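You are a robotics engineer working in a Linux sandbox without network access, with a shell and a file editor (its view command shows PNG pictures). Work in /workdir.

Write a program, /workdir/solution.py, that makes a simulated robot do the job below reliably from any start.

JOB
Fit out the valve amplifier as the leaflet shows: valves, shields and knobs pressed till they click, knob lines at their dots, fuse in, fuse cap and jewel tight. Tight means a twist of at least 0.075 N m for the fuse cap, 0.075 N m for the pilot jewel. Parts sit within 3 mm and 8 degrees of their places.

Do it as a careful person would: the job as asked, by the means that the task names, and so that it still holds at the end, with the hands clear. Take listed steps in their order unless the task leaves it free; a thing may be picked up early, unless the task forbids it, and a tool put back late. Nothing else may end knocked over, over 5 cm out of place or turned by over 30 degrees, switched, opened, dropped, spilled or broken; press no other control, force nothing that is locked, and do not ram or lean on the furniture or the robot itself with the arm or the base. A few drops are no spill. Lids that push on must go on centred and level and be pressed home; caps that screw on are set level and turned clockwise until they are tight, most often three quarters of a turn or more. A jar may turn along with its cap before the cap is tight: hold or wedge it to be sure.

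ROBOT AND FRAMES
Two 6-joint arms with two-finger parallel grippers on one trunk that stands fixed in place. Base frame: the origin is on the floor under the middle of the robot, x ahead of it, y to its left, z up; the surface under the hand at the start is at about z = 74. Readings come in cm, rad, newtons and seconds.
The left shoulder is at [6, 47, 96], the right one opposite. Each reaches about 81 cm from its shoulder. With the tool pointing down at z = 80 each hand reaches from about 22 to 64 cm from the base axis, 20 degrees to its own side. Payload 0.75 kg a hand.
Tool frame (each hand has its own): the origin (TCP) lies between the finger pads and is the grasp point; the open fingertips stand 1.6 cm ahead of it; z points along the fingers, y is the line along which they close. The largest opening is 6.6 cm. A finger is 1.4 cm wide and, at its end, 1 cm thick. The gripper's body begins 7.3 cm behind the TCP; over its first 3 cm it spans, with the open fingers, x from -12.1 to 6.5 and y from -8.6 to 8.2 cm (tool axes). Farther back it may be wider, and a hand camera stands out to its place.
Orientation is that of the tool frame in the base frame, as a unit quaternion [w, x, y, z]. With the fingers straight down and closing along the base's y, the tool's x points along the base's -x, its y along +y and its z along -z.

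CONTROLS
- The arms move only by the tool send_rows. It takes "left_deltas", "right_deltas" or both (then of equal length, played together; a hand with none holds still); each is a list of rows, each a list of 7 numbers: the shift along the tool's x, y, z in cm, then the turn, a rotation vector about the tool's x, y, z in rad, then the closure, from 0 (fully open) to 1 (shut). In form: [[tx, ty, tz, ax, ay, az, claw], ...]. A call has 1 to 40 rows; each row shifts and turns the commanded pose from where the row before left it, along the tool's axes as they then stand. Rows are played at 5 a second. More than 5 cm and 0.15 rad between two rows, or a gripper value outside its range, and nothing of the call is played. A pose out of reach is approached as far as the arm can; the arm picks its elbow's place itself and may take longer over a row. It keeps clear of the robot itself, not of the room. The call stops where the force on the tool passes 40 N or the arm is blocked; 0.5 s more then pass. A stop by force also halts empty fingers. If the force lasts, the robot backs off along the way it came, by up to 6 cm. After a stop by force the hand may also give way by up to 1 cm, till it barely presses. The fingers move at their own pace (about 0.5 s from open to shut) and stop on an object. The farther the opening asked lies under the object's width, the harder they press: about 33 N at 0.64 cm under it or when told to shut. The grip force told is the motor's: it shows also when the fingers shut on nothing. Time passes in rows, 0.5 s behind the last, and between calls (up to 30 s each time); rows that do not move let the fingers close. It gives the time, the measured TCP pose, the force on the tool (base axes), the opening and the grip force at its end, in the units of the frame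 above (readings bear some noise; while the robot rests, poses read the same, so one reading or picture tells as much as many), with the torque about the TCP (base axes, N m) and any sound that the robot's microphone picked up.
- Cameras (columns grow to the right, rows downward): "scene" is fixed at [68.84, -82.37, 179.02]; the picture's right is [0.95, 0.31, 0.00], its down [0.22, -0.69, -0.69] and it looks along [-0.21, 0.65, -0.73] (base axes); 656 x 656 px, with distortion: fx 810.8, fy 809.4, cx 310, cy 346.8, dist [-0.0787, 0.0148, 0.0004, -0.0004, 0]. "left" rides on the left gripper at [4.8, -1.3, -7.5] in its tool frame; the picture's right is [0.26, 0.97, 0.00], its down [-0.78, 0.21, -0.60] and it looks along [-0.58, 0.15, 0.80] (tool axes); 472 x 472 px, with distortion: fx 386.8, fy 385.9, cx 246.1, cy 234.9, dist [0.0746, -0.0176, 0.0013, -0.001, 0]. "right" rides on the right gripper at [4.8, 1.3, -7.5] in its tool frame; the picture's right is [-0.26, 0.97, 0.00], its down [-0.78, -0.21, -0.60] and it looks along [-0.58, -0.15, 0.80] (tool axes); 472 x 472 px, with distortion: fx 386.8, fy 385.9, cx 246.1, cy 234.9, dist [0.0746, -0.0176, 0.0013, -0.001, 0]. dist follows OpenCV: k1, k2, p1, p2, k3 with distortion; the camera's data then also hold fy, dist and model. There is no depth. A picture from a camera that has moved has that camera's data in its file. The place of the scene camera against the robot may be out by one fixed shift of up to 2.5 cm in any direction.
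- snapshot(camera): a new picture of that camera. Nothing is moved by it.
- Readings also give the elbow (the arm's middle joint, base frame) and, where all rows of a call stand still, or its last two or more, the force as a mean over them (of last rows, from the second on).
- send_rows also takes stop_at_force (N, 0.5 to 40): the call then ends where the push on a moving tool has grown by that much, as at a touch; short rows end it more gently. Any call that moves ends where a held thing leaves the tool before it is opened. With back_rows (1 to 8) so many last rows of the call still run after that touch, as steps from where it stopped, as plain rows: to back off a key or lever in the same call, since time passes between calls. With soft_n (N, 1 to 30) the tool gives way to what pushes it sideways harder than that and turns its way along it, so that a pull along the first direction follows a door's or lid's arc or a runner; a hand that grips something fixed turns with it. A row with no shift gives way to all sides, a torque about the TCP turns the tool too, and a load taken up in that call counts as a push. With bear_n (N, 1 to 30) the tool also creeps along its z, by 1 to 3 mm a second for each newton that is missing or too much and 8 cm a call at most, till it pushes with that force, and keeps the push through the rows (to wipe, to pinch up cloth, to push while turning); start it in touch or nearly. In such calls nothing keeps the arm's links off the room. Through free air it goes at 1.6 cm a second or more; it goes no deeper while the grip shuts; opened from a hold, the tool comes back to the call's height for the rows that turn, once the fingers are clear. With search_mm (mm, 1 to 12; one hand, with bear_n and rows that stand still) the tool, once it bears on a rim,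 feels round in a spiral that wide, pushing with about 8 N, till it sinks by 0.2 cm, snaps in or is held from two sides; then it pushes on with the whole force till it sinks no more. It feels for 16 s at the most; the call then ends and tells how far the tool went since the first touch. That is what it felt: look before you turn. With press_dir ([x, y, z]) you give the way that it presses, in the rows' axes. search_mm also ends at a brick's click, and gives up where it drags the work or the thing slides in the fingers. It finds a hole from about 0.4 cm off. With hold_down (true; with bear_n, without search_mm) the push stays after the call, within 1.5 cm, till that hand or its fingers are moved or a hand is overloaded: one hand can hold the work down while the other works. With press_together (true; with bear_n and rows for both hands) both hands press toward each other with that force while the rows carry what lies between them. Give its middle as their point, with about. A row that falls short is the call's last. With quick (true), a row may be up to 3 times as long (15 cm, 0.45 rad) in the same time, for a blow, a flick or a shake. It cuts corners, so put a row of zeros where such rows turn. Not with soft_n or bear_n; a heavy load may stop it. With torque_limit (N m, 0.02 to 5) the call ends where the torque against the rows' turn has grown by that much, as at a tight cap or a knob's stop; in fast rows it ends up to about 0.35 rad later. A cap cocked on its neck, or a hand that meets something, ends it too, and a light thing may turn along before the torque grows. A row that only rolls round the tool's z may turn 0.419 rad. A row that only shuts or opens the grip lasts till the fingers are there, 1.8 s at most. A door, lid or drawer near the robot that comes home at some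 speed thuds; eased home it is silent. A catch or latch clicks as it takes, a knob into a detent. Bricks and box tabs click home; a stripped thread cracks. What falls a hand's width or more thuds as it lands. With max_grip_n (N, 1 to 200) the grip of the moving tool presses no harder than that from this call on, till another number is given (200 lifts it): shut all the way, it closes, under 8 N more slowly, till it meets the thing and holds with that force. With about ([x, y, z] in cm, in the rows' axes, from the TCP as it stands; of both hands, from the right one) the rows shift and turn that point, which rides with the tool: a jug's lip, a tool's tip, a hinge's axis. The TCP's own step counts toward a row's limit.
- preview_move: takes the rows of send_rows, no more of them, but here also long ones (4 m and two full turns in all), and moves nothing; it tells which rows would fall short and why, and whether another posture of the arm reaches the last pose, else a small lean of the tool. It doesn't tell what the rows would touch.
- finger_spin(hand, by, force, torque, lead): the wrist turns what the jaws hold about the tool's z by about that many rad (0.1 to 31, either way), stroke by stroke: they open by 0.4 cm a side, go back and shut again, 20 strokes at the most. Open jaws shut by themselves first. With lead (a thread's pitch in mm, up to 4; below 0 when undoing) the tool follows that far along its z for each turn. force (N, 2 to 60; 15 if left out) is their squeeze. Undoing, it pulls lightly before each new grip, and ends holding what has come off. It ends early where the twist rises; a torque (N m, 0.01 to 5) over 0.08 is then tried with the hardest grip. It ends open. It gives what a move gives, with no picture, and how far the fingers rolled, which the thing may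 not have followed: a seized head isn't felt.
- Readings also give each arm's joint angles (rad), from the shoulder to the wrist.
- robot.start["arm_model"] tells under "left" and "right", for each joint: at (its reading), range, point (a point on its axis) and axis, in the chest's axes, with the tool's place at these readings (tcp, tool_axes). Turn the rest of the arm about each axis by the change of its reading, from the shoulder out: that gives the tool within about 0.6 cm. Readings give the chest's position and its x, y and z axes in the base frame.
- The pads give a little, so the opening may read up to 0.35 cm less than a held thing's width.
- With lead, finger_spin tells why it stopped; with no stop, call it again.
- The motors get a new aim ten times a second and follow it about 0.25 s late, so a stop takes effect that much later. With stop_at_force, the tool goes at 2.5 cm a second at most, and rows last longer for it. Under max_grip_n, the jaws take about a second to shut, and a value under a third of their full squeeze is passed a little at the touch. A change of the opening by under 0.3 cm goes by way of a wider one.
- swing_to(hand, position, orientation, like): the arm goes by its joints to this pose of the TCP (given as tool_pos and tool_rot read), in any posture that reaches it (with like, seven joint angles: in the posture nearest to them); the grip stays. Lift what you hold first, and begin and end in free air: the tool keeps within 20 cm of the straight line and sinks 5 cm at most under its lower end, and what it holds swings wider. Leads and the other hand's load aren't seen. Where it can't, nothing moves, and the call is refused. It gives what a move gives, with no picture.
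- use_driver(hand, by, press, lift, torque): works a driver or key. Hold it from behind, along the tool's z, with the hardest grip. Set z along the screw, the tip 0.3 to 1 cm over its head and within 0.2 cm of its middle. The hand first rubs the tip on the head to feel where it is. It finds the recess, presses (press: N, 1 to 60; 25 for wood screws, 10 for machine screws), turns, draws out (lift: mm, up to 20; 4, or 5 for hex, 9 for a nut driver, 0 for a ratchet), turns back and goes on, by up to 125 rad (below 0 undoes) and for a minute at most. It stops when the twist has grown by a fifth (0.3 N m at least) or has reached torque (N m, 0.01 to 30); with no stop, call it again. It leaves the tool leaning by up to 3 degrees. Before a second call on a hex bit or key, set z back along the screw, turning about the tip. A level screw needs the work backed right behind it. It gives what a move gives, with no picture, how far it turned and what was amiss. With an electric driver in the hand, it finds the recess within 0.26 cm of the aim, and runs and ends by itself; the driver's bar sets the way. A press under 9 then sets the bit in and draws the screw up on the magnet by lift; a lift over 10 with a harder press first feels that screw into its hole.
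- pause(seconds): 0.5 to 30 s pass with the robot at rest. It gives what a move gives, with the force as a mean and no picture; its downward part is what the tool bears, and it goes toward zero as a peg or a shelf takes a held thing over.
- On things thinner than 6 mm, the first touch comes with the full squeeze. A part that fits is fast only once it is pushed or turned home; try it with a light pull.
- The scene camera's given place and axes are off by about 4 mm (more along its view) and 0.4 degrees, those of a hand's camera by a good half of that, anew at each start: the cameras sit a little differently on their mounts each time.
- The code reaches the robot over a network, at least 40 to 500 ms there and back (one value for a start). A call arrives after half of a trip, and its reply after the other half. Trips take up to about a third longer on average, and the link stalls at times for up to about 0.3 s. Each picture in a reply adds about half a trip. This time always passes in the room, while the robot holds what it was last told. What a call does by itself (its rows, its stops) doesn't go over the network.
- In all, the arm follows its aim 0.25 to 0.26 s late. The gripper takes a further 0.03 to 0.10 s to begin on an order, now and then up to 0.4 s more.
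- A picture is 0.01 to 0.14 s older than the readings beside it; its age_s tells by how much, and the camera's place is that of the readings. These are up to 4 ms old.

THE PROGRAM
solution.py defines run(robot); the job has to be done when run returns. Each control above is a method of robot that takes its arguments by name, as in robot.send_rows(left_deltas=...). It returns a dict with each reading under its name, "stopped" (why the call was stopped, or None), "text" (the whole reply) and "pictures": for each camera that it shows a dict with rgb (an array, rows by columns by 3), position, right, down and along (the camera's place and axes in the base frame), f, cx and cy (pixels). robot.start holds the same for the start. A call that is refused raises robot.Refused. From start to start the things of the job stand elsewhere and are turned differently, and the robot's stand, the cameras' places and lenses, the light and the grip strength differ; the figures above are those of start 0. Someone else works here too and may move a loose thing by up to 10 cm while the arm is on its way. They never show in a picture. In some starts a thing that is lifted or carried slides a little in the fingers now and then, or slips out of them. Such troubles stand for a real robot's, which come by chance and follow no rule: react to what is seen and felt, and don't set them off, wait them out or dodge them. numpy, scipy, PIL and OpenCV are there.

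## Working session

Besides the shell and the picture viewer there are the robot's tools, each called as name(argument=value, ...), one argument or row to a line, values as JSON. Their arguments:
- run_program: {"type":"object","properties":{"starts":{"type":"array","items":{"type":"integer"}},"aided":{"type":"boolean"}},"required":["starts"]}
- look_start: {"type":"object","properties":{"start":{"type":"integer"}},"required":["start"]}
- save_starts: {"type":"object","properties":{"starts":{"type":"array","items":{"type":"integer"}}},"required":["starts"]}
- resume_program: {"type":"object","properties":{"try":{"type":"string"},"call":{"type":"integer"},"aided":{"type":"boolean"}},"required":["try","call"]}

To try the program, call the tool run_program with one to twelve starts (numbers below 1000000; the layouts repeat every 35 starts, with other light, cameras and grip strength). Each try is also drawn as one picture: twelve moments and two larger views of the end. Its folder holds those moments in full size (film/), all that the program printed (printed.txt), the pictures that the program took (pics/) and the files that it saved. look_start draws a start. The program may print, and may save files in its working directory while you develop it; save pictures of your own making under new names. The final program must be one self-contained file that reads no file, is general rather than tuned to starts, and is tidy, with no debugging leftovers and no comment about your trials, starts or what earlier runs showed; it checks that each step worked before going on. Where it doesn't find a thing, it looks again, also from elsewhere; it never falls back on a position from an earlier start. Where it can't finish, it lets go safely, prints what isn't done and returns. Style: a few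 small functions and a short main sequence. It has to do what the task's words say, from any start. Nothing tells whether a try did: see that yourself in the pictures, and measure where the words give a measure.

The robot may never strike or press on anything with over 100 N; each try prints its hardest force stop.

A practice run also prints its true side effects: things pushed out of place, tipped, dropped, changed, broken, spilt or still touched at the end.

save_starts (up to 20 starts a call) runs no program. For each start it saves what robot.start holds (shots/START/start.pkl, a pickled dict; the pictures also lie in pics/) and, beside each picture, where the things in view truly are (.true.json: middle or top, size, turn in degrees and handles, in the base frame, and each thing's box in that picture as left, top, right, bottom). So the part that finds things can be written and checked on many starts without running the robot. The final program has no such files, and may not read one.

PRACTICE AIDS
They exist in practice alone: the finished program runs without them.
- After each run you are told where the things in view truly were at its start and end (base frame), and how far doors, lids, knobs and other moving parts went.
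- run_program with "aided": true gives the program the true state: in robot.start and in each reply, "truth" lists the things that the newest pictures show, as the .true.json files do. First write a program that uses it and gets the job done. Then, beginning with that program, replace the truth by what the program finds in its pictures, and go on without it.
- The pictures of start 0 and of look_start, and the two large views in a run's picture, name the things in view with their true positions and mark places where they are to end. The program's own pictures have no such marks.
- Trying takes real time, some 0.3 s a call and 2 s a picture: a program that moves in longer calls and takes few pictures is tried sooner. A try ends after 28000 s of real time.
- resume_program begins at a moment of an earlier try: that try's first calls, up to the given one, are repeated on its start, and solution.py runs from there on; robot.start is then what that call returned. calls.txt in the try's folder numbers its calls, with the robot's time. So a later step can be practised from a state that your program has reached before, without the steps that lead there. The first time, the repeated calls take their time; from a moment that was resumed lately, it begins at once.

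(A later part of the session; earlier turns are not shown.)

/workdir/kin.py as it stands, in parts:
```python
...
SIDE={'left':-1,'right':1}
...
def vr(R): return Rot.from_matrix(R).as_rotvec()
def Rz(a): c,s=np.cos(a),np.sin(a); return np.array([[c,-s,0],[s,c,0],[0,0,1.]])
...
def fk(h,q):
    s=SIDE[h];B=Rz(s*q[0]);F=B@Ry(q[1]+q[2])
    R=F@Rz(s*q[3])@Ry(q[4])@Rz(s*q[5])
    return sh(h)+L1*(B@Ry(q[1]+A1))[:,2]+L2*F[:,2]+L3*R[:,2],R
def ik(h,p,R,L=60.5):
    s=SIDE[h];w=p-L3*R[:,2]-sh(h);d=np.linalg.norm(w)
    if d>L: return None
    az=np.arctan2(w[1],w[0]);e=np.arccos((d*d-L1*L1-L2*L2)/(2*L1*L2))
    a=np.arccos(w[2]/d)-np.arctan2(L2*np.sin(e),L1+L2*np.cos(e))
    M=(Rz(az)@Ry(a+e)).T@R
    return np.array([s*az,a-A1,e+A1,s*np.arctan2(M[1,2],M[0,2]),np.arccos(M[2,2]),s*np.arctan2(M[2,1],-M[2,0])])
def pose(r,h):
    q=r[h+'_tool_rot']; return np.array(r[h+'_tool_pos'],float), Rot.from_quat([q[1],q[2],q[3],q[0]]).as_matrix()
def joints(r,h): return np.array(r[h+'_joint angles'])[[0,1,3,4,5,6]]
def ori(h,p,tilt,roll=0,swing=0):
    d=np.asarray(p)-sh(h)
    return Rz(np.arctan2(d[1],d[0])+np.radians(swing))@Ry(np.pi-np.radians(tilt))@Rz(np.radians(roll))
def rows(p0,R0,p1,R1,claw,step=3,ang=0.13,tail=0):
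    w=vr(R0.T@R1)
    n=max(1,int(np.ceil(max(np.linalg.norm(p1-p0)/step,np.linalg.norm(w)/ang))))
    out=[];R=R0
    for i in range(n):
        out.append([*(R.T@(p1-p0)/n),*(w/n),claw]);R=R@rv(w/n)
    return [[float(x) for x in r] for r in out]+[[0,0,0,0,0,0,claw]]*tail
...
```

View /workdir/v/z.png

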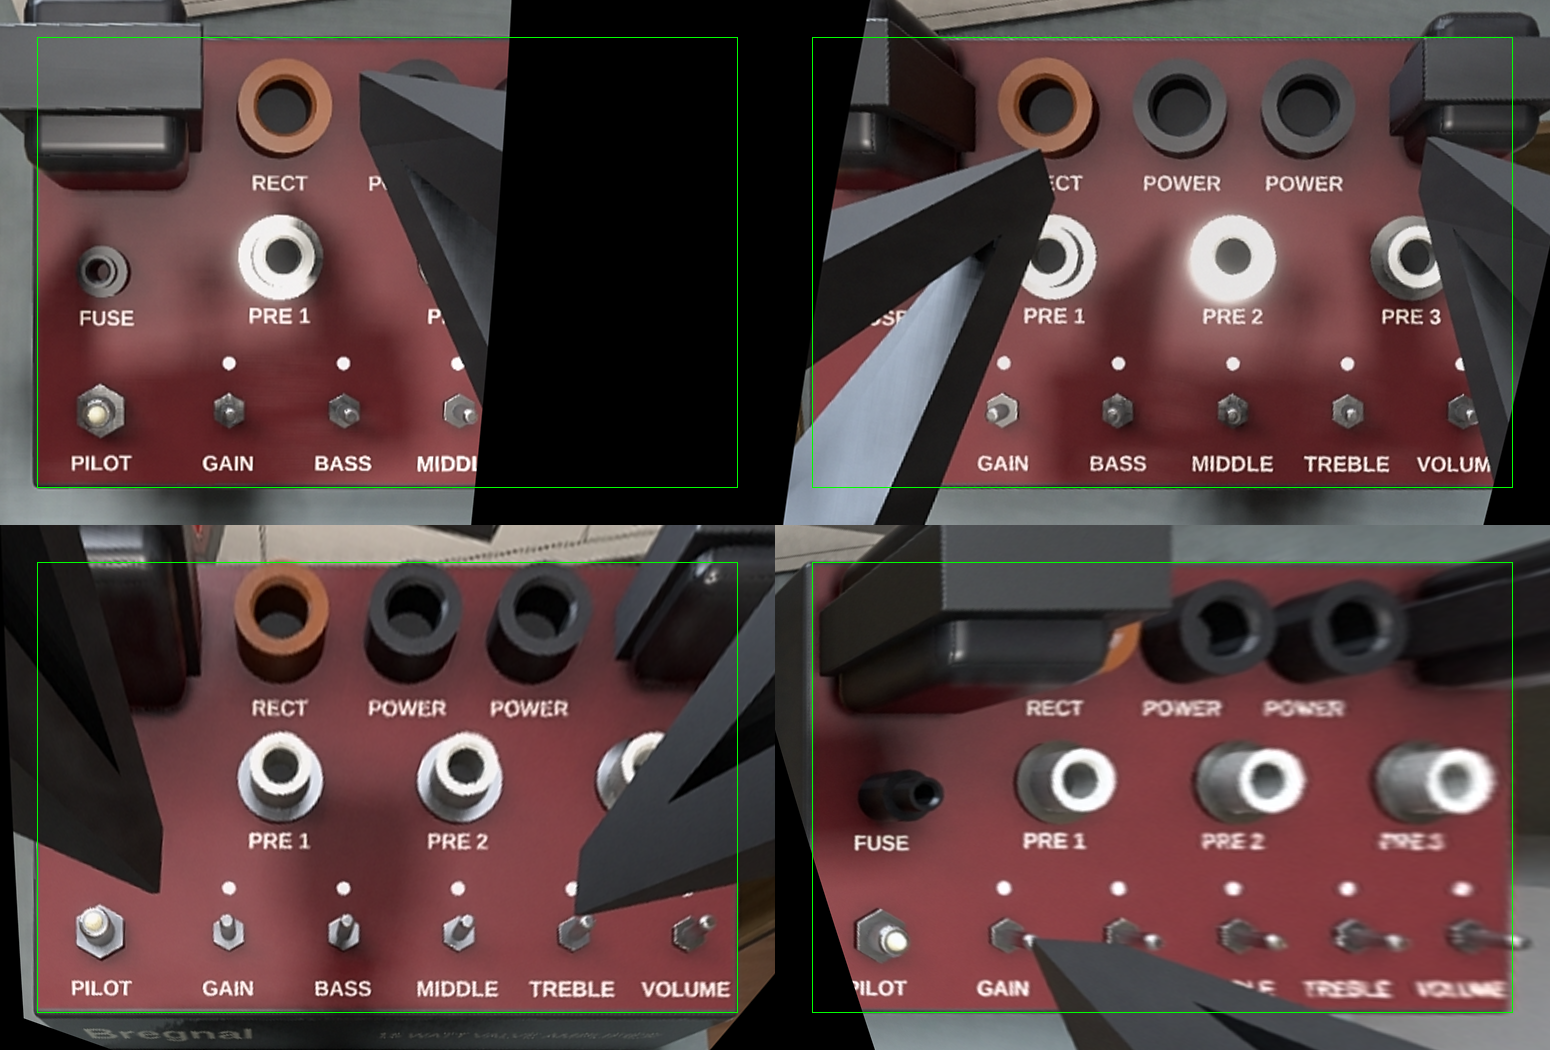

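```bash
cd /workdir; cat >> kin.py <<'E'
def jac(h,q):
    p,R=fk(h,q);J=np.zeros((6,6))
    for i in range(6):
        d=np.zeros(6);d[i]=1e-5;P,Q=fk(h,q+d);J[:3,i]=(P-p)/1e-5;J[3:,i]=vr(Q@R.T)/1e-5
    return J
E
python3 -c "
from kin import *
np.set_printoptions(linewidth=200,suppress=True,precision=2)
log=pickle.load(open('runs/005_start0/log.pkl','rb'))
A=[];B=[]
for e in log:
    h=e['h'];r=e['r']
    q=joints(r,h);qc=ik(h,*e['cmd']);J=jac(h,q);J[:3]/=100
    A.append(q-qc);B.append(J.T@np.r_[r[h+'_contact_force'],r[h+'_wrist_torque']])
A=np.array(A);B=np.array(B)
for j in range(6):
    c=np.polyfit(A[:,j],B[:,j],1);print(j,c,np.std(B[:,j]-np.polyval(c,A[:,j])),B[:,j].min(),B[:,j].max())
print(np.c_[A[3:25]*1000,B[3:25]])
"
cat > e3.py <<'E'
def run(robot):
    r=robot.start;H='right'
    cmd=list(pose(r,H));log=[]
    def goq(q,claw=0,tail=0,n=None):
        p,R=fk(H,q)
        r=robot.send_rows(right_deltas=rows(*cmd,p,R,claw,tail=tail,**({} if n is None else dict(step=max(1e-4,np.linalg.norm(p-cmd[0])/n*1.001)))));cmd[:]=p,R
        log.append((q.copy(),r));return r
    p=np.array([50,-12,92.]);q=ik(H,p,ori(H,p,20))
    goq(q,tail=5);goq(q,tail=5)
    for j,st,n in [(1,3,22),(2,3,16),(0,1.5,12),(4,2.5,12),(3,3,10),(5,3,10)]:
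        for sg in (1,-1,1):
            o=[]
            for i in range(n):
                q[j]+=sg*st*.001;r=goq(q,tail=2);o.append(int(round((joints(r,H)-q)[j]*1000)))
            print(j,sg,o)
    pickle.dump(log,open('log.pkl','wb'))
E
cat kin.py e3.py > solution.py
```

```text
0 [52.46 -0.01] 0.3207338922955912 -0.8652293194042667 0.7176312810131802
1 [-2.8   0.42] 1.3885795112195853 -2.1761080729182383 4.0417618960015265
2 [254.96  -0.35] 2.22368986069458 -4.733221262216162 5.626743123501613
3 [-4.81  0.04] 0.1224873580405701 -0.2765969115589385 0.35252727839722325
4 [-90.75   0.47] 2.1949116361889778 -3.5983759796574057 4.148250956529918
5 [0.65 0.  ] 0.02803587213726922 -0.06888878452708735 0.08216322507761142
[[  5.04  16.6  -11.24   3.    14.85   2.     0.36  -1.08  -3.52   0.18  -2.24   0.03]
 [  3.04  12.56 -11.25   3.    14.9    2.     0.68  -0.9   -2.8    0.26  -1.72   0.03]
 [  3.04   9.44 -16.13   3.    13.9    2.     0.05  -1.29  -2.75   0.09  -1.5    0.04]
 [  3.04   6.25  -6.89   3.    10.85   2.     0.31  -1.43  -3.07   0.1   -1.71   0.02]
 [  2.04   2.98  -7.52   3.    12.75   2.     0.53  -1.55  -2.71   0.15  -1.35   0.  ]
 [  2.04  -0.37  -9.02   3.    11.6    2.     0.19  -2.18  -2.75   0.05  -1.17  -0.02]
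 [  2.04   2.98  -2.52   3.     3.75   2.     0.25  -0.54  -1.13   0.09  -0.84   0.01]
 [  2.04   6.25   2.11   3.     4.85   2.     0.42   1.49   1.43   0.11   0.38   0.  ]
 [  2.04   9.44   4.87   3.     2.9    2.     0.56   2.16   2.39   0.2    0.89   0.01]
 [  2.04  12.56   9.75   3.     1.9    2.    -0.25   2.18   2.54  -0.04   0.98   0.02]
 [  2.04  15.6    2.76   3.     4.85   2.    -0.05   2.7    3.08   0.02   1.23   0.03]
 [  2.04  18.56  -1.1    3.     6.75   2.     0.1    1.8    1.53   0.01   0.5   -0.02]
 [  2.02   9.01   7.72   3.     1.48   1.98  -0.33   2.76   3.55  -0.18   1.6   -0.02]
 [  2.01  -0.65   8.81   3.01  -0.94   1.97  -0.33   1.38   3.52  -0.17   2.13  -0.01]
 [  2.   -10.45  12.17   3.01  -1.52   1.95  -0.06   1.65   4.48  -0.08   2.86  -0.01]
 [  1.98 -15.38  13.84   3.02  -3.25   1.94   0.31   1.27   4.59   0.05   3.11   0.  ]
 [  2.    -5.45  -3.83   3.01   4.48   1.95   0.37  -2.    -2.12   0.07  -0.8    0.01]
 [  2.01   4.35  -7.19   3.01   6.06   1.97   0.43  -1.7   -2.89   0.09  -1.52   0.01]
 [  0.02  12.01  -5.28   3.     6.48  -0.02   0.02  -1.72  -4.07  -0.04  -2.43  -0.01]
 [  0.04  21.56  -8.1    3.    10.75   0.     0.14  -0.57  -4.06  -0.01  -2.86  -0.03]
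 [  0.05  27.99  -5.67   3.     6.89   0.02   0.     0.02  -4.29  -0.04  -3.26  -0.03]
 [ -4.99  25.99  -1.67   4.5    5.89  -3.61  -0.61  -0.19  -3.42  -0.25  -2.51  -0.05]]
```

run_program(
  starts=[0],
  aided=true,
)

```text
start 0: the program ran to its end; ended at 332 s after 248 calls; force stops 0; side effects: none; picture: runs/006_start0/film.png
truly, at the start (base frame, cm): amplifier chassis middle [56.0, -10.9, 79.7], turned -50.0 degrees; glass fuse middle [39.6, 11.0, 76.0], turned -45.0 degrees; rectifier valve middle [53.7, 17.3, 79.1], turned -45.0 degrees; power valve middle [34.0, 29.3, 77.9], turned 67.0 degrees; power valve middle [57.6, 26.6, 77.9], turned -97.0 degrees; preamp valve middle [39.0, 18.4, 77.6], turned -45.0 degrees; valve shield middle [37.6, 24.6, 77.1], turned -36.0 degrees; preamp valve middle [43.0, 14.4, 77.6], turned -45.0 degrees; valve shield middle [46.4, 17.8, 78.7], turned -45.0 degrees; preamp valve middle [47.0, 10.5, 77.6], turned -45.0 degrees; valve shield middle [50.3, 13.9, 78.7], turned -45.0 degrees; pointer knob middle [28.8, 8.2, 76.4], turned -45.0 degrees; pointer knob middle [27.8, 1.9, 74.8], turned -121.0 degrees; pointer knob middle [34.6, -4.0, 74.8], turned -149.0 degrees; pointer knob middle [32.2, 11.6, 76.4], turned -45.0 degrees; pointer knob middle [36.2, 7.6, 76.4], turned -45.0 degrees
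truly, at the end (base frame, cm): amplifier chassis middle [56.0, -10.9, 79.7], turned -50.0 degrees; glass fuse middle [39.6, 11.0, 76.0], turned -45.0 degrees; rectifier valve middle [53.7, 17.3, 79.1], turned -45.0 degrees; power valve middle [34.0, 29.3, 77.9], turned 67.0 degrees; power valve middle [57.6, 26.6, 77.9], turned -97.0 degrees; preamp valve middle [39.0, 18.4, 77.6], turned -45.0 degrees; valve shield middle [37.6, 24.6, 77.1], turned -36.0 degrees; preamp valve middle [43.0, 14.4, 77.6], turned -45.0 degrees; valve shield middle [46.4, 17.8, 78.7], turned -45.0 degrees; preamp valve middle [47.0, 10.5, 77.6], turned -45.0 degrees; valve shield middle [50.3, 13.9, 78.7], turned -45.0 degrees; pointer knob middle [27.8, 1.9, 74.8], turned -121.0 degrees; pointer knob middle [34.6, -4.0, 74.8], turned -149.0 degrees; pointer knob middle [32.2, 11.6, 76.4], turned -45.0 degrees; pointer knob middle [36.2, 7.6, 76.4], turned -45.0 degrees; fuse cap middle [35.6, 15.0, 76.7], turned -45.0 degrees
1 1 [-16, -14, -15, -13, -16, -12, -15, -18, -18, -21, -13, -13, -14, -12, -15, -18, -16, -19, -16, -19, -14, -17]
1 -1 [-14, -9, -6, -3, 0, 3, 6, 9, 10, 13, 16, 19, 22, 24, 27, 28, 31, 25, 28, 29, 32, 30]
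1 1 [25, 22, 19, 15, 12, 9, 6, 3, 0, -3, -6, -9, -12, -14, -15, -18, -9, -12, -15, -16, -14, -17]
2 1 [2, -1, 1, 0, 1, -1, 2, 6, 3, 5, 2, 1, -4, -5, -7, -6]
2 -1 [-5, -2, 1, 2, 5, 1, 3, 0, 3, -1, 1, -3, 0, -4, -1, 2]
2 1 [-1, -4, 3, 0, -1, 1, 0, -3, -6, -2, -2, -1, 3, 0, -1, -1]
0 1 [-3, -5, -4, -4, -4, -4, -5, -5, -4, -5, -4, -4]
0 -1 [-2, -1, 1, 2, 2, 3, 3, 3, 5, 4, 2, 2]
0 1 [1, -1, -2, -3, 0, -2, -1, -3, -1, -3, -2, -2]
4 1 [-1, 2, -1, -3, -1, -3, -1, -3, 0, -2, 0, 0]
4 -1 [5, 8, 10, 13, 15, 18, 10, 13, 9, 12, 14, 12]
4 1 [4, 2, 1, -1, -4, -1, 5, 3, 0, 5, 2, -2]
3 1 [4, 1, 3, 0, 2, -1, 2, -1, 4, 1]
3 -1 [4, 9, 12, 15, 2, 5, 8, 4, 7, 10]
3 1 [7, 4, 0, 7, 4, 8, 5, 2, -1, 3]
5 1 [-1, -4, -7, -3, -5, -4, -5, -1, -4, 1]
5 -1 [-1, 2, 5, 3, 4, 2, 5, 3, 6, 0]
5 1 [-3, -6, 1, -2, -5, -4, -7, -10, -4, -6]
```

```bash
cd /workdir; python3 -c "
from kin import *
np.set_printoptions(linewidth=200,suppress=True,precision=1)
log=pickle.load(open('runs/006_start0/log.pkl','rb'));h='right'
for i in list(range(66,104))+list(range(20,30)):
    qc,r=log[i];q=joints(r,h);p,R=fk(h,qc);P,Q=pose(r,h);qq=ik(h,P,Q)
    print(i,(q-qc)*1000,(P-p)*10,r[h+'_mean force'],r[h+'_wrist_torque'],r['time'])
A=[];F=[];M=[];Js=[]
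for qc,r in log:
    q=joints(r,h);J=jac(h,q);J[:3]/=100;Js.append(J);A.append(q-qc);F.append(r[h+'_mean force']+r[h+'_wrist_torque'])
A=np.c_[np.array(A),np.ones(len(A))];F=np.array(F)
c=np.linalg.lstsq(A,F,rcond=None)[0];print(c.T,np.std(F-A@c,0),F.std(0))
"

```

```text
66 [ -2.  -14.    4.7   3.    4.8  -3. ] [-0.7 -1.1  5.7] [-5.2, -4.26, 1.61] [-0.06, -0.04, 0.07] 91.4
67 [ -2.  -17.    4.7   3.   -2.2  -3. ] [ 0.3 -0.2  7.3] [-1.23, -0.75, 3.16] [-0.22, 0.19, 0.03] 92.7
68 [ -2.  -13.    1.7   7.   -2.2  -3. ] [0.3 0.6 6.3] [-6.78, -5.35, 1.06] [0.09, -0.23, 0.0] 94.0
69 [ -2.  -11.   -1.3   5.   -2.2  -3. ] [1.  0.9 7.1] [-1.52, -1.66, 1.81] [0.2, -0.12, -0.03] 95.4
70 [ -2.  -11.    0.7   5.   -2.2  -2. ] [1.  0.7 6.4] [2.98, 1.6, 3.49] [-0.03, 0.19, 0.03] 96.7
71 [ -2.  -11.   -0.3   2.   -2.2   2. ] [1.4 0.7 6.8] [2.79, 1.26, 2.82] [0.1, -0.02, 0.01] 98.0
72 [  0.  -11.    0.7   5.   -2.2   2. ] [0.9 1.1 6.2] [3.05, 2.03, 3.55] [-0.06, -0.05, 0.01] 99.6
73 [  0.  -11.   -1.3   5.   -0.2  -0. ] [0.9 1.2 6.6] [0.37, -0.03, 2.67] [0.2, -0.17, 0.0] 100.9
74 [  0.  -11.    1.7   3.   -0.2   2. ] [0.5 0.6 5.8] [2.27, 1.04, 3.21] [-0.02, 0.11, -0.02] 102.2
75 [  0.  -11.    5.7   3.   -5.2   2. ] [0.2 0.5 4.6] [4.53, 3.25, 3.26] [-0.13, 0.26, -0.03] 103.6
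76 [  0.  -11.    2.7   5.   -0.2  -2. ] [-0.1  0.4  5. ] [-0.59, -0.63, 1.25] [-0.24, 0.18, 0.03] 104.9
77 [  0.  -10.    4.7   5.   -2.2  -2. ] [-0.2  0.1  3.9] [4.31, 3.45, 3.1] [-0.23, 0.18, 0.0] 106.3
78 [  0.  -10.    1.7   9.    1.8  -3. ] [-0.6  1.   4.8] [-6.43, -5.06, 0.11] [0.13, -0.27, -0.02] 107.6
79 [  0.  -10.    0.7   9.    1.8  -3. ] [-0.   1.3  5.5] [2.35, 2.36, 2.98] [-0.22, 0.13, -0.01] 108.9
80 [ -2.  -10.   -4.3   7.    8.8  -3. ] [-0.5  0.5  6.1] [-6.46, -5.16, 0.87] [0.2, -0.18, -0.01] 110.2
81 [ -2.  -10.   -5.3   7.    8.8  -3. ] [0.2 1.  6.9] [2.8, 2.53, 3.42] [-0.11, 0.24, -0.04] 111.6
82 [ -2.  -10.   -7.3   7.    4.8  -3. ] [1.2 1.5 7.1] [3.28, 2.72, 3.68] [-0.13, 0.24, -0.03] 112.9
83 [ -2.  -10.   -6.3   5.    6.8  -3. ] [1.3 1.5 6.9] [-1.28, -1.86, 1.53] [0.23, -0.2, 0.02] 114.2
84 [-2.  -8.  -5.3  5.   6.8 -3. ] [0.4 0.8 5.8] [-4.21, -3.51, 0.87] [0.22, -0.15, 0.0] 115.5
85 [-2.  -8.  -2.3  5.   8.8 -5. ] [-0.3  0.5  4.7] [-5.65, -3.76, 0.76] [0.07, -0.18, -0.04] 116.9
86 [-2.  -8.   0.7  7.   8.8 -5. ] [-0.8  0.   3.8] [-10.32, -8.19, -1.01] [0.17, -0.24, -0.02] 118.2
87 [-2.  -8.   1.7  7.   6.8 -5. ] [-1.2 -0.3  2.9] [-5.49, -4.8, 1.02] [-0.14, 0.26, -0.05] 119.5
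88 [ 0.  -8.   4.7  7.   6.8 -5. ] [-1.7 -0.6  2. ] [-8.03, -6.62, 0.16] [-0.04, 0.12, -0.03] 120.9
89 [ 0.  -6.   0.7  7.   8.8 -5. ] [-1.3 -0.3  3. ] [-7.04, -5.68, 0.09] [-0.1, 0.14, -0.01] 122.2
90 [-2.  -6.   2.7  7.   8.8 -5. ] [-1.8 -0.6  2.3] [-9.88, -7.47, -1.58] [0.19, -0.2, -0.03] 123.6
91 [-2.  -6.  -0.3  7.   8.8 -5. ] [-1.3 -0.3  2.6] [-9.86, -7.93, -1.24] [0.2, -0.12, 0.0] 124.9
92 [ 0.  -6.   2.7  7.   8.8 -5. ] [-1.8 -0.8  1.9] [-7.95, -6.62, -0.43] [0.04, 0.05, -0.01] 126.2
93 [ 0.  -6.  -1.3  7.  11.8 -5. ] [-1.4 -0.3  3.1] [-6.07, -4.8, 0.23] [-0.16, 0.24, -0.04] 127.5
94 [-2.  -6.   0.7  7.  11.8 -5. ] [-1.9 -0.8  2.1] [-8.35, -6.34, -1.18] [0.12, -0.09, -0.03] 128.8
95 [-2.  -4.  -3.3  7.  15.8 -5. ] [-1.5 -0.4  2.9] [-9.82, -7.07, -0.94] [0.1, -0.06, -0.04] 130.1
96 [-2.  -4.  -0.3  7.  15.8 -5. ] [-2.  -0.9  2.1] [-6.76, -5.37, -0.32] [0.0, 0.05, -0.02] 131.4
97 [-2.  -4.  -4.3  7.  15.8 -5. ] [-1.2 -0.3  3.4] [-7.38, -6.11, -0.2] [-0.15, 0.25, -0.01] 132.8
98 [-2.  -4.  -1.3  7.  15.8 -5. ] [-1.8 -0.8  2.4] [-2.5, -1.57, 1.05] [-0.07, 0.18, -0.02] 134.1
99 [-2.  -4.   1.7  3.   4.8 -3. ] [-0.5 -0.5  1.9] [0.22, -0.26, 0.91] [-0.12, 0.29, 0.04] 135.4
100 [-2.  -4.  -1.3  3.   4.8 -3. ] [0.  0.  2.7] [1.54, 1.67, 1.35] [-0.08, -0.06, -0.02] 136.7
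101 [-2.  -4.  -4.3  3.   4.8 -3. ] [0.6 0.5 3.4] [3.69, 3.24, 2.57] [-0.21, 0.18, 0.04] 138.0
102 [-2.  -4.   2.7  3.  -0.2 -3. ] [-0.2 -0.2  1.3] [4.16, 3.58, 1.5] [-0.06, -0.02, 0.01] 139.4
103 [-2.  -4.  -0.3  5.  -0.2 -5. ] [0.2 0.4 2. ] [3.47, 3.72, 1.63] [-0.12, 0.07, 0.05] 140.7
20 [ -2.  -16.    6.7   3.   -2.2  -5. ] [-0.3 -0.   7.7] [-6.12, -4.93, 0.67] [0.15, -0.07, -0.02] 30.2
21 [  0.  -19.    6.7   3.   -2.2  -5. ] [-0.   0.1  8.9] [-3.04, -3.24, 2.97] [-0.05, 0.18, 0.03] 31.6
22 [  0.  -14.   -0.3   5.    9.8  -5. ] [-1.1 -0.3  7. ] [-7.8, -6.56, 0.92] [-0.23, 0.19, -0.03] 32.9
23 [  0.  -17.    3.7   5.    2.8  -5. ] [-0.2  0.2  8.2] [2.75, 2.4, 3.94] [-0.22, 0.21, 0.01] 34.2
24 [  0.  -14.    3.7   5.    2.8  -5. ] [-0.5 -0.   6.1] [-0.86, -0.23, 2.17] [-0.03, -0.1, 0.0] 35.5
25 [-2.  -9.   3.7  5.   6.8 -5. ] [-1.2 -0.5  4. ] [-8.92, -6.44, -0.84] [0.11, -0.21, -0.02] 36.9
26 [-2.  -6.   1.7  5.   4.8 -7. ] [-0.7 -0.1  3.1] [-1.29, -0.68, 1.54] [-0.15, 0.23, -0.02] 38.2
27 [-2.  -3.   1.7  5.   4.8 -7. ] [-0.9 -0.2  1.3] [1.53, 1.5, 1.02] [0.0, 0.03, -0.03] 39.6
28 [-2.  -0.   1.7  5.   4.8 -7. ] [-1.  -0.5 -0.5] [-2.01, -1.78, -0.92] [0.17, -0.12, 0.02] 40.9
29 [-2.   3.   1.7  5.   6.8 -7. ] [-1.4 -0.6 -2.1] [-1.56, -1.77, -2.0] [0.18, -0.14, 0.02] 42.2
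[[ 489.4  214.6 -525.8 -107.9 -788.4  -94.5    4.6]
 [ 517.8  185.2 -407.4  -26.5 -635.9 -106.9    3.5]
 [  49.8 -158.7 -192.2    4.9 -167.2   10.9    0.8]
 [ -13.9    1.9   -0.4   -1.5    5.    -1.2   -0. ]
 [  23.4   -3.9   -1.2   -2.5   -1.6    3.6    0.1]
 [  -2.1    0.1   -0.3   -2.8   -1.8   -1.5    0. ]] [3.2 2.6 1.  0.1 0.2 0. ] [4.5 3.7 1.8 0.1 0.2 0. ]
```

```bash
cd /workdir; cat > e4.py <<'E'
def run(robot):
    r=robot.start;H='right'
    np.set_printoptions(linewidth=200,suppress=True,precision=1)
    cmd=list(pose(r,H));log=[]
    def show(tag,r,q):
        P,Q=pose(r,H);p,R=fk(H,q)
        print(tag,(joints(r,H)-q)*1000,(ik(H,P,Q)-q)*1000,(P-p)*10,r[H+'_contact_force'],r['time'])
    def goq(q,claw=0,tail=0,n=None):
        p,R=fk(H,q)
        r=robot.send_rows(right_deltas=rows(*cmd,p,R,claw,tail=tail,**({} if n is None else dict(step=max(1e-4,np.linalg.norm(p-cmd[0])/n*1.001)))));cmd[:]=p,R
        log.append((q.copy(),r));return r
    p=np.array([50,-12,92.]);q=ik(H,p,ori(H,p,20))
    show('go',goq(q),q)
    for i in range(4): show('pause',robot.pause(seconds=.5),q)
    for i in range(5): show('zero',robot.send_rows(right_deltas=[[0]*7]),q)
    show('pause10',robot.pause(seconds=10),q)
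    for i in range(6):
        q[5]+=.003;show('q6',goq(q),q);show('   pause',robot.pause(seconds=.5),q)
    for i in range(6):
        q[2]+=.003;show('q3',goq(q),q);show('   pause',robot.pause(seconds=.5),q)
    for s in (1,-1,1,-1):
        q[2]+=.04*s;show('q3big',goq(q,n=10),q);show('   pause',robot.pause(seconds=.5),q)
E
cat kin.py e4.py > solution.py
```

```text
(no output)
```

run_program(
  starts=[0,11],
  aided=true,
)

```text
start 0: the program ran to its end; ended at 64 s after 43 calls; force stops 0; side effects: none; picture: runs/007_start0/film.png
truly, at the start (base frame, cm): amplifier chassis middle [56.0, -10.9, 79.7], turned -50.0 degrees; glass fuse middle [39.6, 11.0, 76.0], turned -45.0 degrees; rectifier valve middle [53.7, 17.3, 79.1], turned -45.0 degrees; power valve middle [34.0, 29.3, 77.9], turned 67.0 degrees; power valve middle [57.6, 26.6, 77.9], turned -97.0 degrees; preamp valve middle [39.0, 18.4, 77.6], turned -45.0 degrees; valve shield middle [37.6, 24.6, 77.1], turned -36.0 degrees; preamp valve middle [43.0, 14.4, 77.6], turned -45.0 degrees; valve shield middle [46.4, 17.8, 78.7], turned -45.0 degrees; preamp valve middle [47.0, 10.5, 77.6], turned -45.0 degrees; valve shield middle [50.3, 13.9, 78.7], turned -45.0 degrees; pointer knob middle [28.8, 8.2, 76.4], turned -45.0 degrees; pointer knob middle [27.8, 1.9, 74.8], turned -121.0 degrees; pointer knob middle [34.6, -4.0, 74.8], turned -149.0 degrees; pointer knob middle [32.2, 11.6, 76.4], turned -45.0 degrees; pointer knob middle [36.2, 7.6, 76.4], turned -45.0 degrees
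truly, at the end (base frame, cm): amplifier chassis middle [56.0, -10.9, 79.7], turned -50.0 degrees; glass fuse middle [39.6, 11.0, 76.0], turned -45.0 degrees; rectifier valve middle [53.7, 17.3, 79.1], turned -45.0 degrees; power valve middle [34.0, 29.3, 77.9], turned 67.0 degrees; power valve middle [57.6, 26.6, 77.9], turned -97.0 degrees; preamp valve middle [39.0, 18.4, 77.6], turned -45.0 degrees; valve shield middle [37.6, 24.6, 77.1], turned -36.0 degrees; preamp valve middle [43.0, 14.4, 77.6], turned -45.0 degrees; valve shield middle [46.4, 17.8, 78.7], turned -45.0 degrees; preamp valve middle [47.0, 10.5, 77.6], turned -45.0 degrees; valve shield middle [50.3, 13.9, 78.7], turned -45.0 degrees; pointer knob middle [28.8, 8.2, 76.4], turned -45.0 degrees; pointer knob middle [27.8, 1.9, 74.8], turned -121.0 degrees; pointer knob middle [34.6, -4.0, 74.8], turned -149.0 degrees; pointer knob middle [32.2, 11.6, 76.4], turned -45.0 degrees; pointer knob middle [36.2, 7.6, 76.4], turned -45.0 degrees
-8.    1.7   9.    4.8 -10. ] [ -4.1  -8.    2.1   8.4   5.3 -10.3] [-0.4 -1.5  3.4] [-1.1, 0.4, 0.9] 33.1
q6 [-4.  -8.   3.7  7.   4.8 -4. ] [-4.4 -7.8  2.1  9.4  6.  -3.8] [-0.5 -1.6  3.2] [-2.8, -2.6, 0.6] 34.1
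   pause [-4.  -8.   3.7  7.   4.8 -4. ] [-4.3 -7.5  1.9  9.4  5.9 -3.6] [-0.5 -1.5  3.1] [-2.8, -3.5, 0.8] 35.3
q3 [-4.  -8.   0.7  7.   4.8 -4. ] [-4.  -7.4 -0.8  9.3  5.5 -3.3] [ 0.  -0.9  4.1] [-0.2, -1.0, 2.5] 36.2
   pause [-4.  -8.   0.7  7.   4.8 -4. ] [-3.9 -7.5  0.1  9.2  4.8 -3.2] [-0.1 -0.9  3.9] [-1.4, -1.8, 2.7] 37.4
q3 [-4.  -6.  -1.3  7.   2.8 -2. ] [-3.1 -8.1 -0.2  8.1  0.7 -2. ] [ 0.5 -0.2  4.5] [4.6, 3.0, 4.1] 38.4
   pause [-2.  -6.  -1.3  7.   1.8 -2. ] [-3.3 -7.2 -1.1  9.4  2.8 -4.6] [ 0.3 -0.2  4.2] [3.8, 2.9, 1.8] 39.6
q3 [-2.  -6.  -2.3  5.   4.8 -1. ] [-2.5 -7.1 -2.5  7.5  3.9 -2.3] [0.3 0.  4.6] [-6.1, -6.2, -0.8] 40.7
   pause [-2.  -6.  -4.3  3.   9.8  1. ] [-0.7 -7.2 -2.4  2.6  6.9  3.5] [-0.3 -0.2  4.4] [-8.6, -7.2, -0.7] 41.9
q3 [-2.  -6.  -7.3  3.   9.8  1. ] [-0.5 -6.9 -5.8  2.5  7.1  3.7] [0.3 0.4 5.5] [-5.1, -4.1, 0.6] 42.8
   pause [-2.  -6.  -7.3  3.   9.8  1. ] [-0.4 -6.6 -6.   2.5  6.9  3.9] [0.3 0.5 5.4] [-4.6, -3.7, 0.3] 44.0
q3 [ 0.  -6.  -6.3  3.   4.8  1. ] [-0.1 -7.4 -3.9  2.3  2.6  4.3] [0.5 0.8 5.3] [3.9, 3.2, 5.0] 44.9
   pause [ 0.  -6.  -5.3  3.   2.8  1. ] [-0.2 -5.8 -4.3  3.2  3.3  3.7] [0.4 0.8 4.5] [3.9, 2.6, 3.6] 46.1
q3 [ 0.  -6.   2.7  3.  -2.2  1. ] [-0.2 -6.3  2.2  3.  -1.3  1.8] [-0.3  0.2  2.8] [5.1, 3.9, 4.0] 47.0
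   pause [ 0.  -6.   2.7  3.  -2.2  1. ] [ 0.  -6.4  3.8  2.9 -2.8  2.1] [-0.5  0.2  2.4] [4.1, 3.0, 2.8] 48.3
q3big [ 0.  -6.   2.7  5.  -2.2 -1. ] [-0.4 -6.   2.9  4.2 -3.8  1.1] [-0.1  0.5  2.5] [4.5, 4.2, 3.7] 51.0
   pause [ 0.  -6.   4.7  5.  -4.2 -1. ] [-1.  -6.2  5.4  5.2 -4.2  0. ] [-0.5  0.   1.8] [4.8, 3.4, 2.4] 52.2
q3big [ 0.  -5.   4.7  3.   4.8 -1. ] [ 0.3 -4.5  3.4  1.8  5.   1.7] [-1.6 -0.7  1. ] [-2.7, -0.9, 1.5] 55.0
   pause [ 0.  -5.   4.7  2.   4.8 -1. ] [ 0.1 -4.   2.5  1.9  5.4  1.4] [-1.4 -0.7  1. ] [-1.9, -1.3, 0.9] 56.2
q3big [-2.  -5.  -0.3  7.  -4.2 -6. ] [-0.7 -5.5 -0.1  5.8 -5.7 -4.5] [0.8 1.3 3.4] [3.3, 2.8, 2.0] 58.9
   pause [-2.  -5.  -0.3  7.  -4.2 -6. ] [-0.9 -4.8 -0.6  6.7 -4.  -5. ] [0.6 1.2 3.1] [3.1, 1.4, 1.8] 60.1
q3big [ 0.  -3.   4.7  5.   6.8 -6. ] [-0.1 -4.3  6.   4.5  5.8 -4.5] [-2.4 -1.1 -0.1] [-4.4, -3.4, 0.5] 62.9
   pause [ 0.  -3.   4.7  5.   6.8 -6. ] [-0.6 -5.4  8.1  6.1  2.2 -5.7] [-2.3 -1.  -0. ] [-3.9, -2.2, 0.4] 64.1

start 11: the program ran to its end; ended at 59 s after 43 calls; force stops 0; side effects: none; picture: runs/007_start11/film.png
truly, at the start (base frame, cm): amplifier chassis middle [64.5, -8.5, 79.7], turned -43.0 degrees; glass fuse middle [46.7, 11.0, 76.0], turned -45.0 degrees; rectifier valve middle [67.2, 11.7, 78.6], turned -9.0 degrees; power valve middle [49.2, 32.6, 77.9], turned -68.0 degrees; power valve middle [73.3, 24.2, 77.9], turned -46.0 degrees; preamp valve middle [45.3, 26.4, 76.7], turned 10.0 degrees; valve shield middle [49.5, 21.8, 78.7], turned -45.0 degrees; preamp valve middle [50.1, 14.4, 77.6], turned -45.0 degrees; valve shield middle [53.5, 17.8, 78.7], turned -45.0 degrees; preamp valve middle [54.0, 10.5, 77.6], turned -45.0 degrees; valve shield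 middle [57.4, 13.9, 78.7], turned -45.0 degrees; pointer knob middle [32.9, 2.8, 74.8], turned -22.0 degrees; pointer knob middle [34.5, -0.7, 74.8], turned -118.0 degrees; pointer knob middle [38.0, -3.7, 74.8], turned -34.0 degrees; pointer knob middle [39.3, 11.6, 76.4], turned -45.0 degrees; pointer knob middle [43.3, 7.6, 76.4], turned -45.0 degrees
truly, at the end (base frame, cm): amplifier chassis middle [64.5, -8.5, 79.7], turned -43.0 degrees; glass fuse middle [46.7, 11.0, 76.0], turned -45.0 degrees; rectifier valve middle [67.2, 11.7, 78.6], turned -9.0 degrees; power valve middle [49.2, 32.6, 77.9], turned -68.0 degrees; power valve middle [73.3, 24.2, 77.9], turned -46.0 degrees; preamp valve middle [45.3, 26.4, 76.7], turned 10.0 degrees; valve shield middle [49.5, 21.8, 78.7], turned -45.0 degrees; preamp valve middle [50.1, 14.4, 77.6], turned -45.0 degrees; valve shield middle [53.5, 17.8, 78.7], turned -45.0 degrees; preamp valve middle [54.0, 10.5, 77.6], turned -45.0 degrees; valve shield middle [57.4, 13.9, 78.7], turned -45.0 degrees; pointer knob middle [32.9, 2.8, 74.8], turned -22.0 degrees; pointer knob middle [34.5, -0.7, 74.8], turned -118.0 degrees; pointer knob middle [38.0, -3.7, 74.8], turned -34.0 degrees; pointer knob middle [39.3, 11.6, 76.4], turned -45.0 degrees; pointer knob middle [43.3, 7.6, 76.4], turned -45.0 degrees
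   -3.   -3.3   9.    6.8 -10. ] [-0.5 -3.8 -2.3  6.6  3.3 -8.5] [-0.4  0.7  2.7] [-1.7, -1.1, 1.5] 30.8
q6 [ 0.  -3.  -3.3  9.   6.8 -6. ] [-0.2 -2.9 -3.9  5.9  5.9 -4.5] [-0.5  0.7  2.6] [-0.7, -0.8, 0.2] 31.6
   pause [ 0.  -3.  -3.3  9.   6.8 -6. ] [-0.2 -2.8 -3.7  5.9  5.6 -4.5] [-0.5  0.7  2.5] [0.0, -1.3, 1.6] 32.7
q3 [ 0.  -3.  -5.3  9.   4.8 -6. ] [-0.1 -2.7 -3.8  5.9  2.6 -4.4] [-0.1  1.1  2.7] [4.4, 4.0, 4.1] 33.5
   pause [ 0.  -3.  -5.3  9.   4.8 -6. ] [-0.1 -2.9 -2.4  5.9  1.4 -4.5] [-0.2  1.   2.4] [3.7, 3.5, 3.5] 34.7
q3 [ 0.  -1.  -4.3  9.  -0.2 -6. ] [ 0.2 -2.8 -2.3  5.8 -1.7 -4. ] [0.2 1.5 2.5] [5.1, 3.5, 3.3] 35.5
   pause [ 0.  -1.  -2.3  9.  -0.2 -6. ] [ 0.2 -3.  -0.9  5.8 -2.9 -4.1] [0.1 1.4 2.2] [3.7, 3.1, 3.5] 36.6
q3 [ 0.  -1.  -5.3  7.   2.8 -6. ] [-0.3 -2.1 -5.4  6.   4.2 -4. ] [0.1 1.1 2.8] [-1.6, -2.2, 0.4] 37.4
   pause [ 0.  -1.  -5.3  7.   4.8 -6. ] [-0.3 -2.4 -4.2  6.1  3.3 -4.1] [-0.   1.   2.6] [-0.1, -0.3, 1.2] 38.5
q3 [ 0.  -1.  -2.3  7.   2.8 -6. ] [-0.8 -3.2  2.8  7.9 -2.1 -5.4] [-0.7  0.5  1. ] [5.6, 4.3, 2.6] 39.4
   pause [ 0.  -1.  -0.3  7.   1.8 -6. ] [-1.  -2.6  2.3  8.8 -0.4 -6. ] [-0.9  0.4  0.7] [4.7, 4.6, 3.3] 40.5
q3 [ 0.  -1.  -3.3 10.   1.8 -6. ] [-1.1 -1.3 -3.  11.8  2.  -6.7] [-0.4  1.3  1.6] [2.2, 3.1, 1.4] 41.3
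   pause [ 0.  -1.  -1.3 12.   1.8 -6. ] [-1.1 -1.5 -1.6 11.8  0.8 -6.8] [-0.5  1.2  1.3] [2.6, 3.2, 2.0] 42.4
q3 [-2.  -1.  -4.3 12.   1.8 -6. ] [-1.  -1.9 -3.4 11.4  0.  -4.6] [0.  1.6 2.3] [4.4, 3.9, 2.3] 43.2
   pause [-2.  -1.  -2.3 12.   1.8 -6. ] [-0.7 -1.9 -1.7 10.1  0.9 -5.6] [-0.5  1.2  1.6] [5.3, 5.0, 3.4] 44.3
q3big [-2.  -1.  -6.3 12.   1.8 -6. ] [-1.  -3.1 -1.5 12.4 -2.2 -5.2] [-0.1  1.8  2.4] [4.4, 3.1, 2.6] 47.0
   pause [-2.  -1.  -4.3 12.   1.8 -6. ] [-0.6 -2.2 -2.3 10.8  0.1 -4. ] [-0.3  1.6  2. ] [5.1, 3.6, 2.5] 48.1
q3big [-2.  -1.   0.7  7.   8.8 -6. ] [-0.6 -0.9  2.3  5.4  8.  -5.3] [-2.  -0.9 -0.8] [-6.0, -4.0, -0.6] 50.8
   pause [-2.  -1.   0.7  9.   8.8 -6. ] [-1.6 -1.3  2.5 10.4  6.8 -8.6] [-2.  -0.6 -0.6] [-5.2, -3.3, -0.5] 51.9
q3big [-2.   1.  -2.3 12.  -0.2 -8. ] [-0.7 -1.  -1.5 10.9 -1.8 -4.2] [-0.2  1.6  1.2] [5.6, 4.1, 3.3] 54.5
   pause [-2.   1.  -2.3 12.  -0.2 -8. ] [-1.2 -0.3 -2.1 11.9 -0.1 -5.1] [-0.3  1.4  0.9] [3.9, 3.8, 2.1] 55.6
q3big [-2.   1.   0.7  7.  11.8 -8. ] [-1.3 -0.4  1.1  8.3 10.  -4.8] [-2.1 -0.9 -0.8] [-8.7, -6.5, -1.7] 58.2
   pause [-2.   1.  -1.3  9.  11.8 -8. ] [-1.  -0.7  1.4  7.4  8.2 -4. ] [-1.9 -0.7 -0.6] [-9.2, -7.5, -2.1] 59.4
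```

```bash
cd /workdir; ls runs; head -12 runs/007_start0/printed.txt
```

```text
003_start14
004_start0
005_start0
006_start0
007_start0
007_start11
go [  0.  -17.   -3.3   5.   11.8  -2. ] [ -0.5 -17.2  -1.9   5.6  10.9   0.5] [-1.1 -0.1  9.6] [1.4, 1.0, 4.8] 2.1
pause [ -2.  -15.   -2.3   9.    8.8  -5. ] [ -3.1 -15.   -2.3   9.5   8.2  -6.3] [-0.2 -0.4  8.7] [1.0, 2.3, 4.6] 3.3
pause [ -4.  -15.   -2.3   9.    8.8  -7. ] [ -3.3 -15.4  -0.3   9.6   6.6  -6.6] [-0.3 -0.6  8.3] [-0.2, 1.4, 3.7] 4.5
pause [ -4.  -15.   -0.3   9.    8.8  -7. ] [ -3.3 -15.2   0.1   9.6   6.   -6.6] [-0.3 -0.6  8.1] [0.5, -0.1, 4.0] 5.8
pause [ -4.  -13.   -0.3   9.    8.8  -7. ] [ -3.9 -14.2  -0.7  10.6   7.7  -7.6] [-0.3 -0.8  7.7] [-0.6, -0.1, 4.4] 7.0
zero [ -4.  -13.   -0.3   9.    8.8  -7. ] [ -3.  -13.9   0.3   7.8   7.4  -4.8] [-0.5 -0.9  7.2] [-0.2, -0.9, 2.1] 8.1
zero [ -4.  -13.   -0.3   9.    8.8  -7. ] [ -3.1 -13.9   1.    7.9   6.7  -5. ] [-0.5 -1.   7. ] [-1.8, -0.9, 3.6] 9.0
zero [ -4.  -13.   -0.3   9.    8.8  -7. ] [ -3.4 -12.6  -0.9   8.8   9.2  -5.6] [-0.5 -1.   6.8] [-1.6, -1.4, 3.0] 9.9
zero [ -4.  -13.    1.7   9.    6.8  -7. ] [ -3.4 -12.8   0.7   8.8   7.7  -5.7] [-0.6 -1.1  6.4] [-2.1, -0.7, 4.0] 10.8
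zero [ -4.  -13.    1.7   9.    6.8  -7. ] [ -3.6 -12.8   1.4   8.9   7.   -5.9] [-0.6 -1.2  6.2] [-2.4, -1.9, 3.3] 11.7
pause10 [ -5.  -10.    3.7   9.    6.8  -7. ] [ -4.9 -10.3   3.7  10.2   4.1  -7.8] [-0.4 -1.7  4.2] [-1.7, -1.4, 1.8] 22.5
q6 [ -5.  -10.    3.7   9.    6.8 -10. ] [ -5.1 -10.5   4.3  10.3   3.7 -11. ] [-0.4 -1.8  4.1] [-1.0, -0.7, 1.6] 23.4
```

```bash
cd /workdir; cat > e5.py <<'E'
def run(robot):
    r=robot.start;log=[];T={}
    def note(r):
        for t in r.get('truth',[]): T[(t['name'],tuple(t['centre']))]=t
    note(r)
    cmd={h:ik(h,*pose(r,h)) for h in SIDE}
    def goq(h,q,claw=0):
        q0=cmd[h];n=1
        while True:
            P=[fk(h,q0+(q-q0)*i/n) for i in range(n+1)]
            rr=[[*(a[1].T@(b[0]-a[0])),*vr(a[1].T@b[1]),claw] for a,b in zip(P,P[1:])]
            if all(np.linalg.norm(x[:3])<4.5 and np.linalg.norm(x[3:6])<.145 for x in rr): break
            n+=1
        rr=[[float(v) for v in x] for x in rr]+[[0,0,0,0,0,0,claw]]*2
        for i in range(0,len(rr),40):
            r=robot.send_rows(**{h+'_deltas':rr[i:i+40]})
            if r['stopped']: print(r['stopped'])
        cmd[h]=q;return r
    def snap(h,r,tag,c=None):
        s=robot.snapshot(camera=c or h);note(s);log.append(dict(h=h,r={k:v for k,v in r.items() if k not in('truth','text')},pics=s['pictures'],tag=tag,cmd=cmd[h]))
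    def view(h,X,dist,tilt,roll,tag='v',claw=0,swing=0):
        X=np.array(X,float);s=SIDE[h]
        for t in range(tilt,70,4):
            R=ori(h,X,t,roll,swing);d=np.array([-.45,-.14*s,.88]);d/=np.linalg.norm(d)
            p=X-R@(d*dist+[4.8,1.3*s,-7.5]);q=ik(h,p,R,59)
            if q is not None and q[4]>.15 and abs(q[5])<3.03: break
        else: print('no view',h,X,dist,tilt,roll);return
        snap(h,goq(h,q,claw),tag)
    def park(h):
        p=np.array([28,-32*SIDE[h],102.]);return goq(h,ik(h,p,ori(h,p,0,cmd[h][5]*SIDE[h]*57)))
    ch=[t for t in T.values() if 'chassis' in t['name']][0];C=lambda x,y:np.r_[ch['centre'][:2],79]+Rz(np.radians(ch['yaw']))@[x,y,0]
    park('left');r=park('right');snap('right',r,'scene','scene')
    h='right'
    view(h,C(-3,-2),24,0,0,'c');view(h,C(-3,-2),22,10,-70,'c');view(h,C(-3,-2),22,10,70,'c');view(h,C(-3,-2),22,45,165,'c');view(h,C(3,-2),26,25,165,'c')
    for X in [(30,-12),(42,-10),(33,2),(44,5)]: view(h,[*X,74],30,28,165)
    loose=lambda:[t for t in T.values() if 'chassis' not in t['name'] and t['foot_top_z'][0]<74.1]
    for t in loose():
        if 'knob' in t['name'] and t['centre'][1]<5: view(h,t['centre'],16,20,165,t['name'])
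    view(h,[36,-10,74],30,0,0,'f',0)
    for c in (.5,1): view(h,[36,-10,74],30,0,0,'f',c)
    park(h);h='left'
    for X in [(34,28),(48,30),(62,26),(64,12),(50,14),(35,10),(40,-2)]: view(h,[*X,74],30,28,-165)
    view(h,C(-8,-2),26,30,-165,'c');view(h,C(-8,-2),26,20,-80,'c');view(h,C(-6,-2),28,10,0,'c');view(h,[45,10,75],30,0,70,'c')
    view(h,[45,12,75],30,0,0,'v')
    for t in loose():
        if 'knob' not in t['name']:
            c=t['centre'];view(h,c,19 if t['tilt'] else 22,0,0,t['name'])
    view(h,[45,12,75],30,0,0,'v');view(h,[45,12,75],30,28,-165,'v')
    for t in loose():
        if 'knob' not in t['name']:
            c=t['centre'];view(h,c,18 if t['tilt'] else 22,28,-165,t['name'])
    pickle.dump((log,list(T.values()),robot.start),open('log.pkl','wb'))
E
cat kin.py e5.py > solution.py
```

```text
(no output)
```

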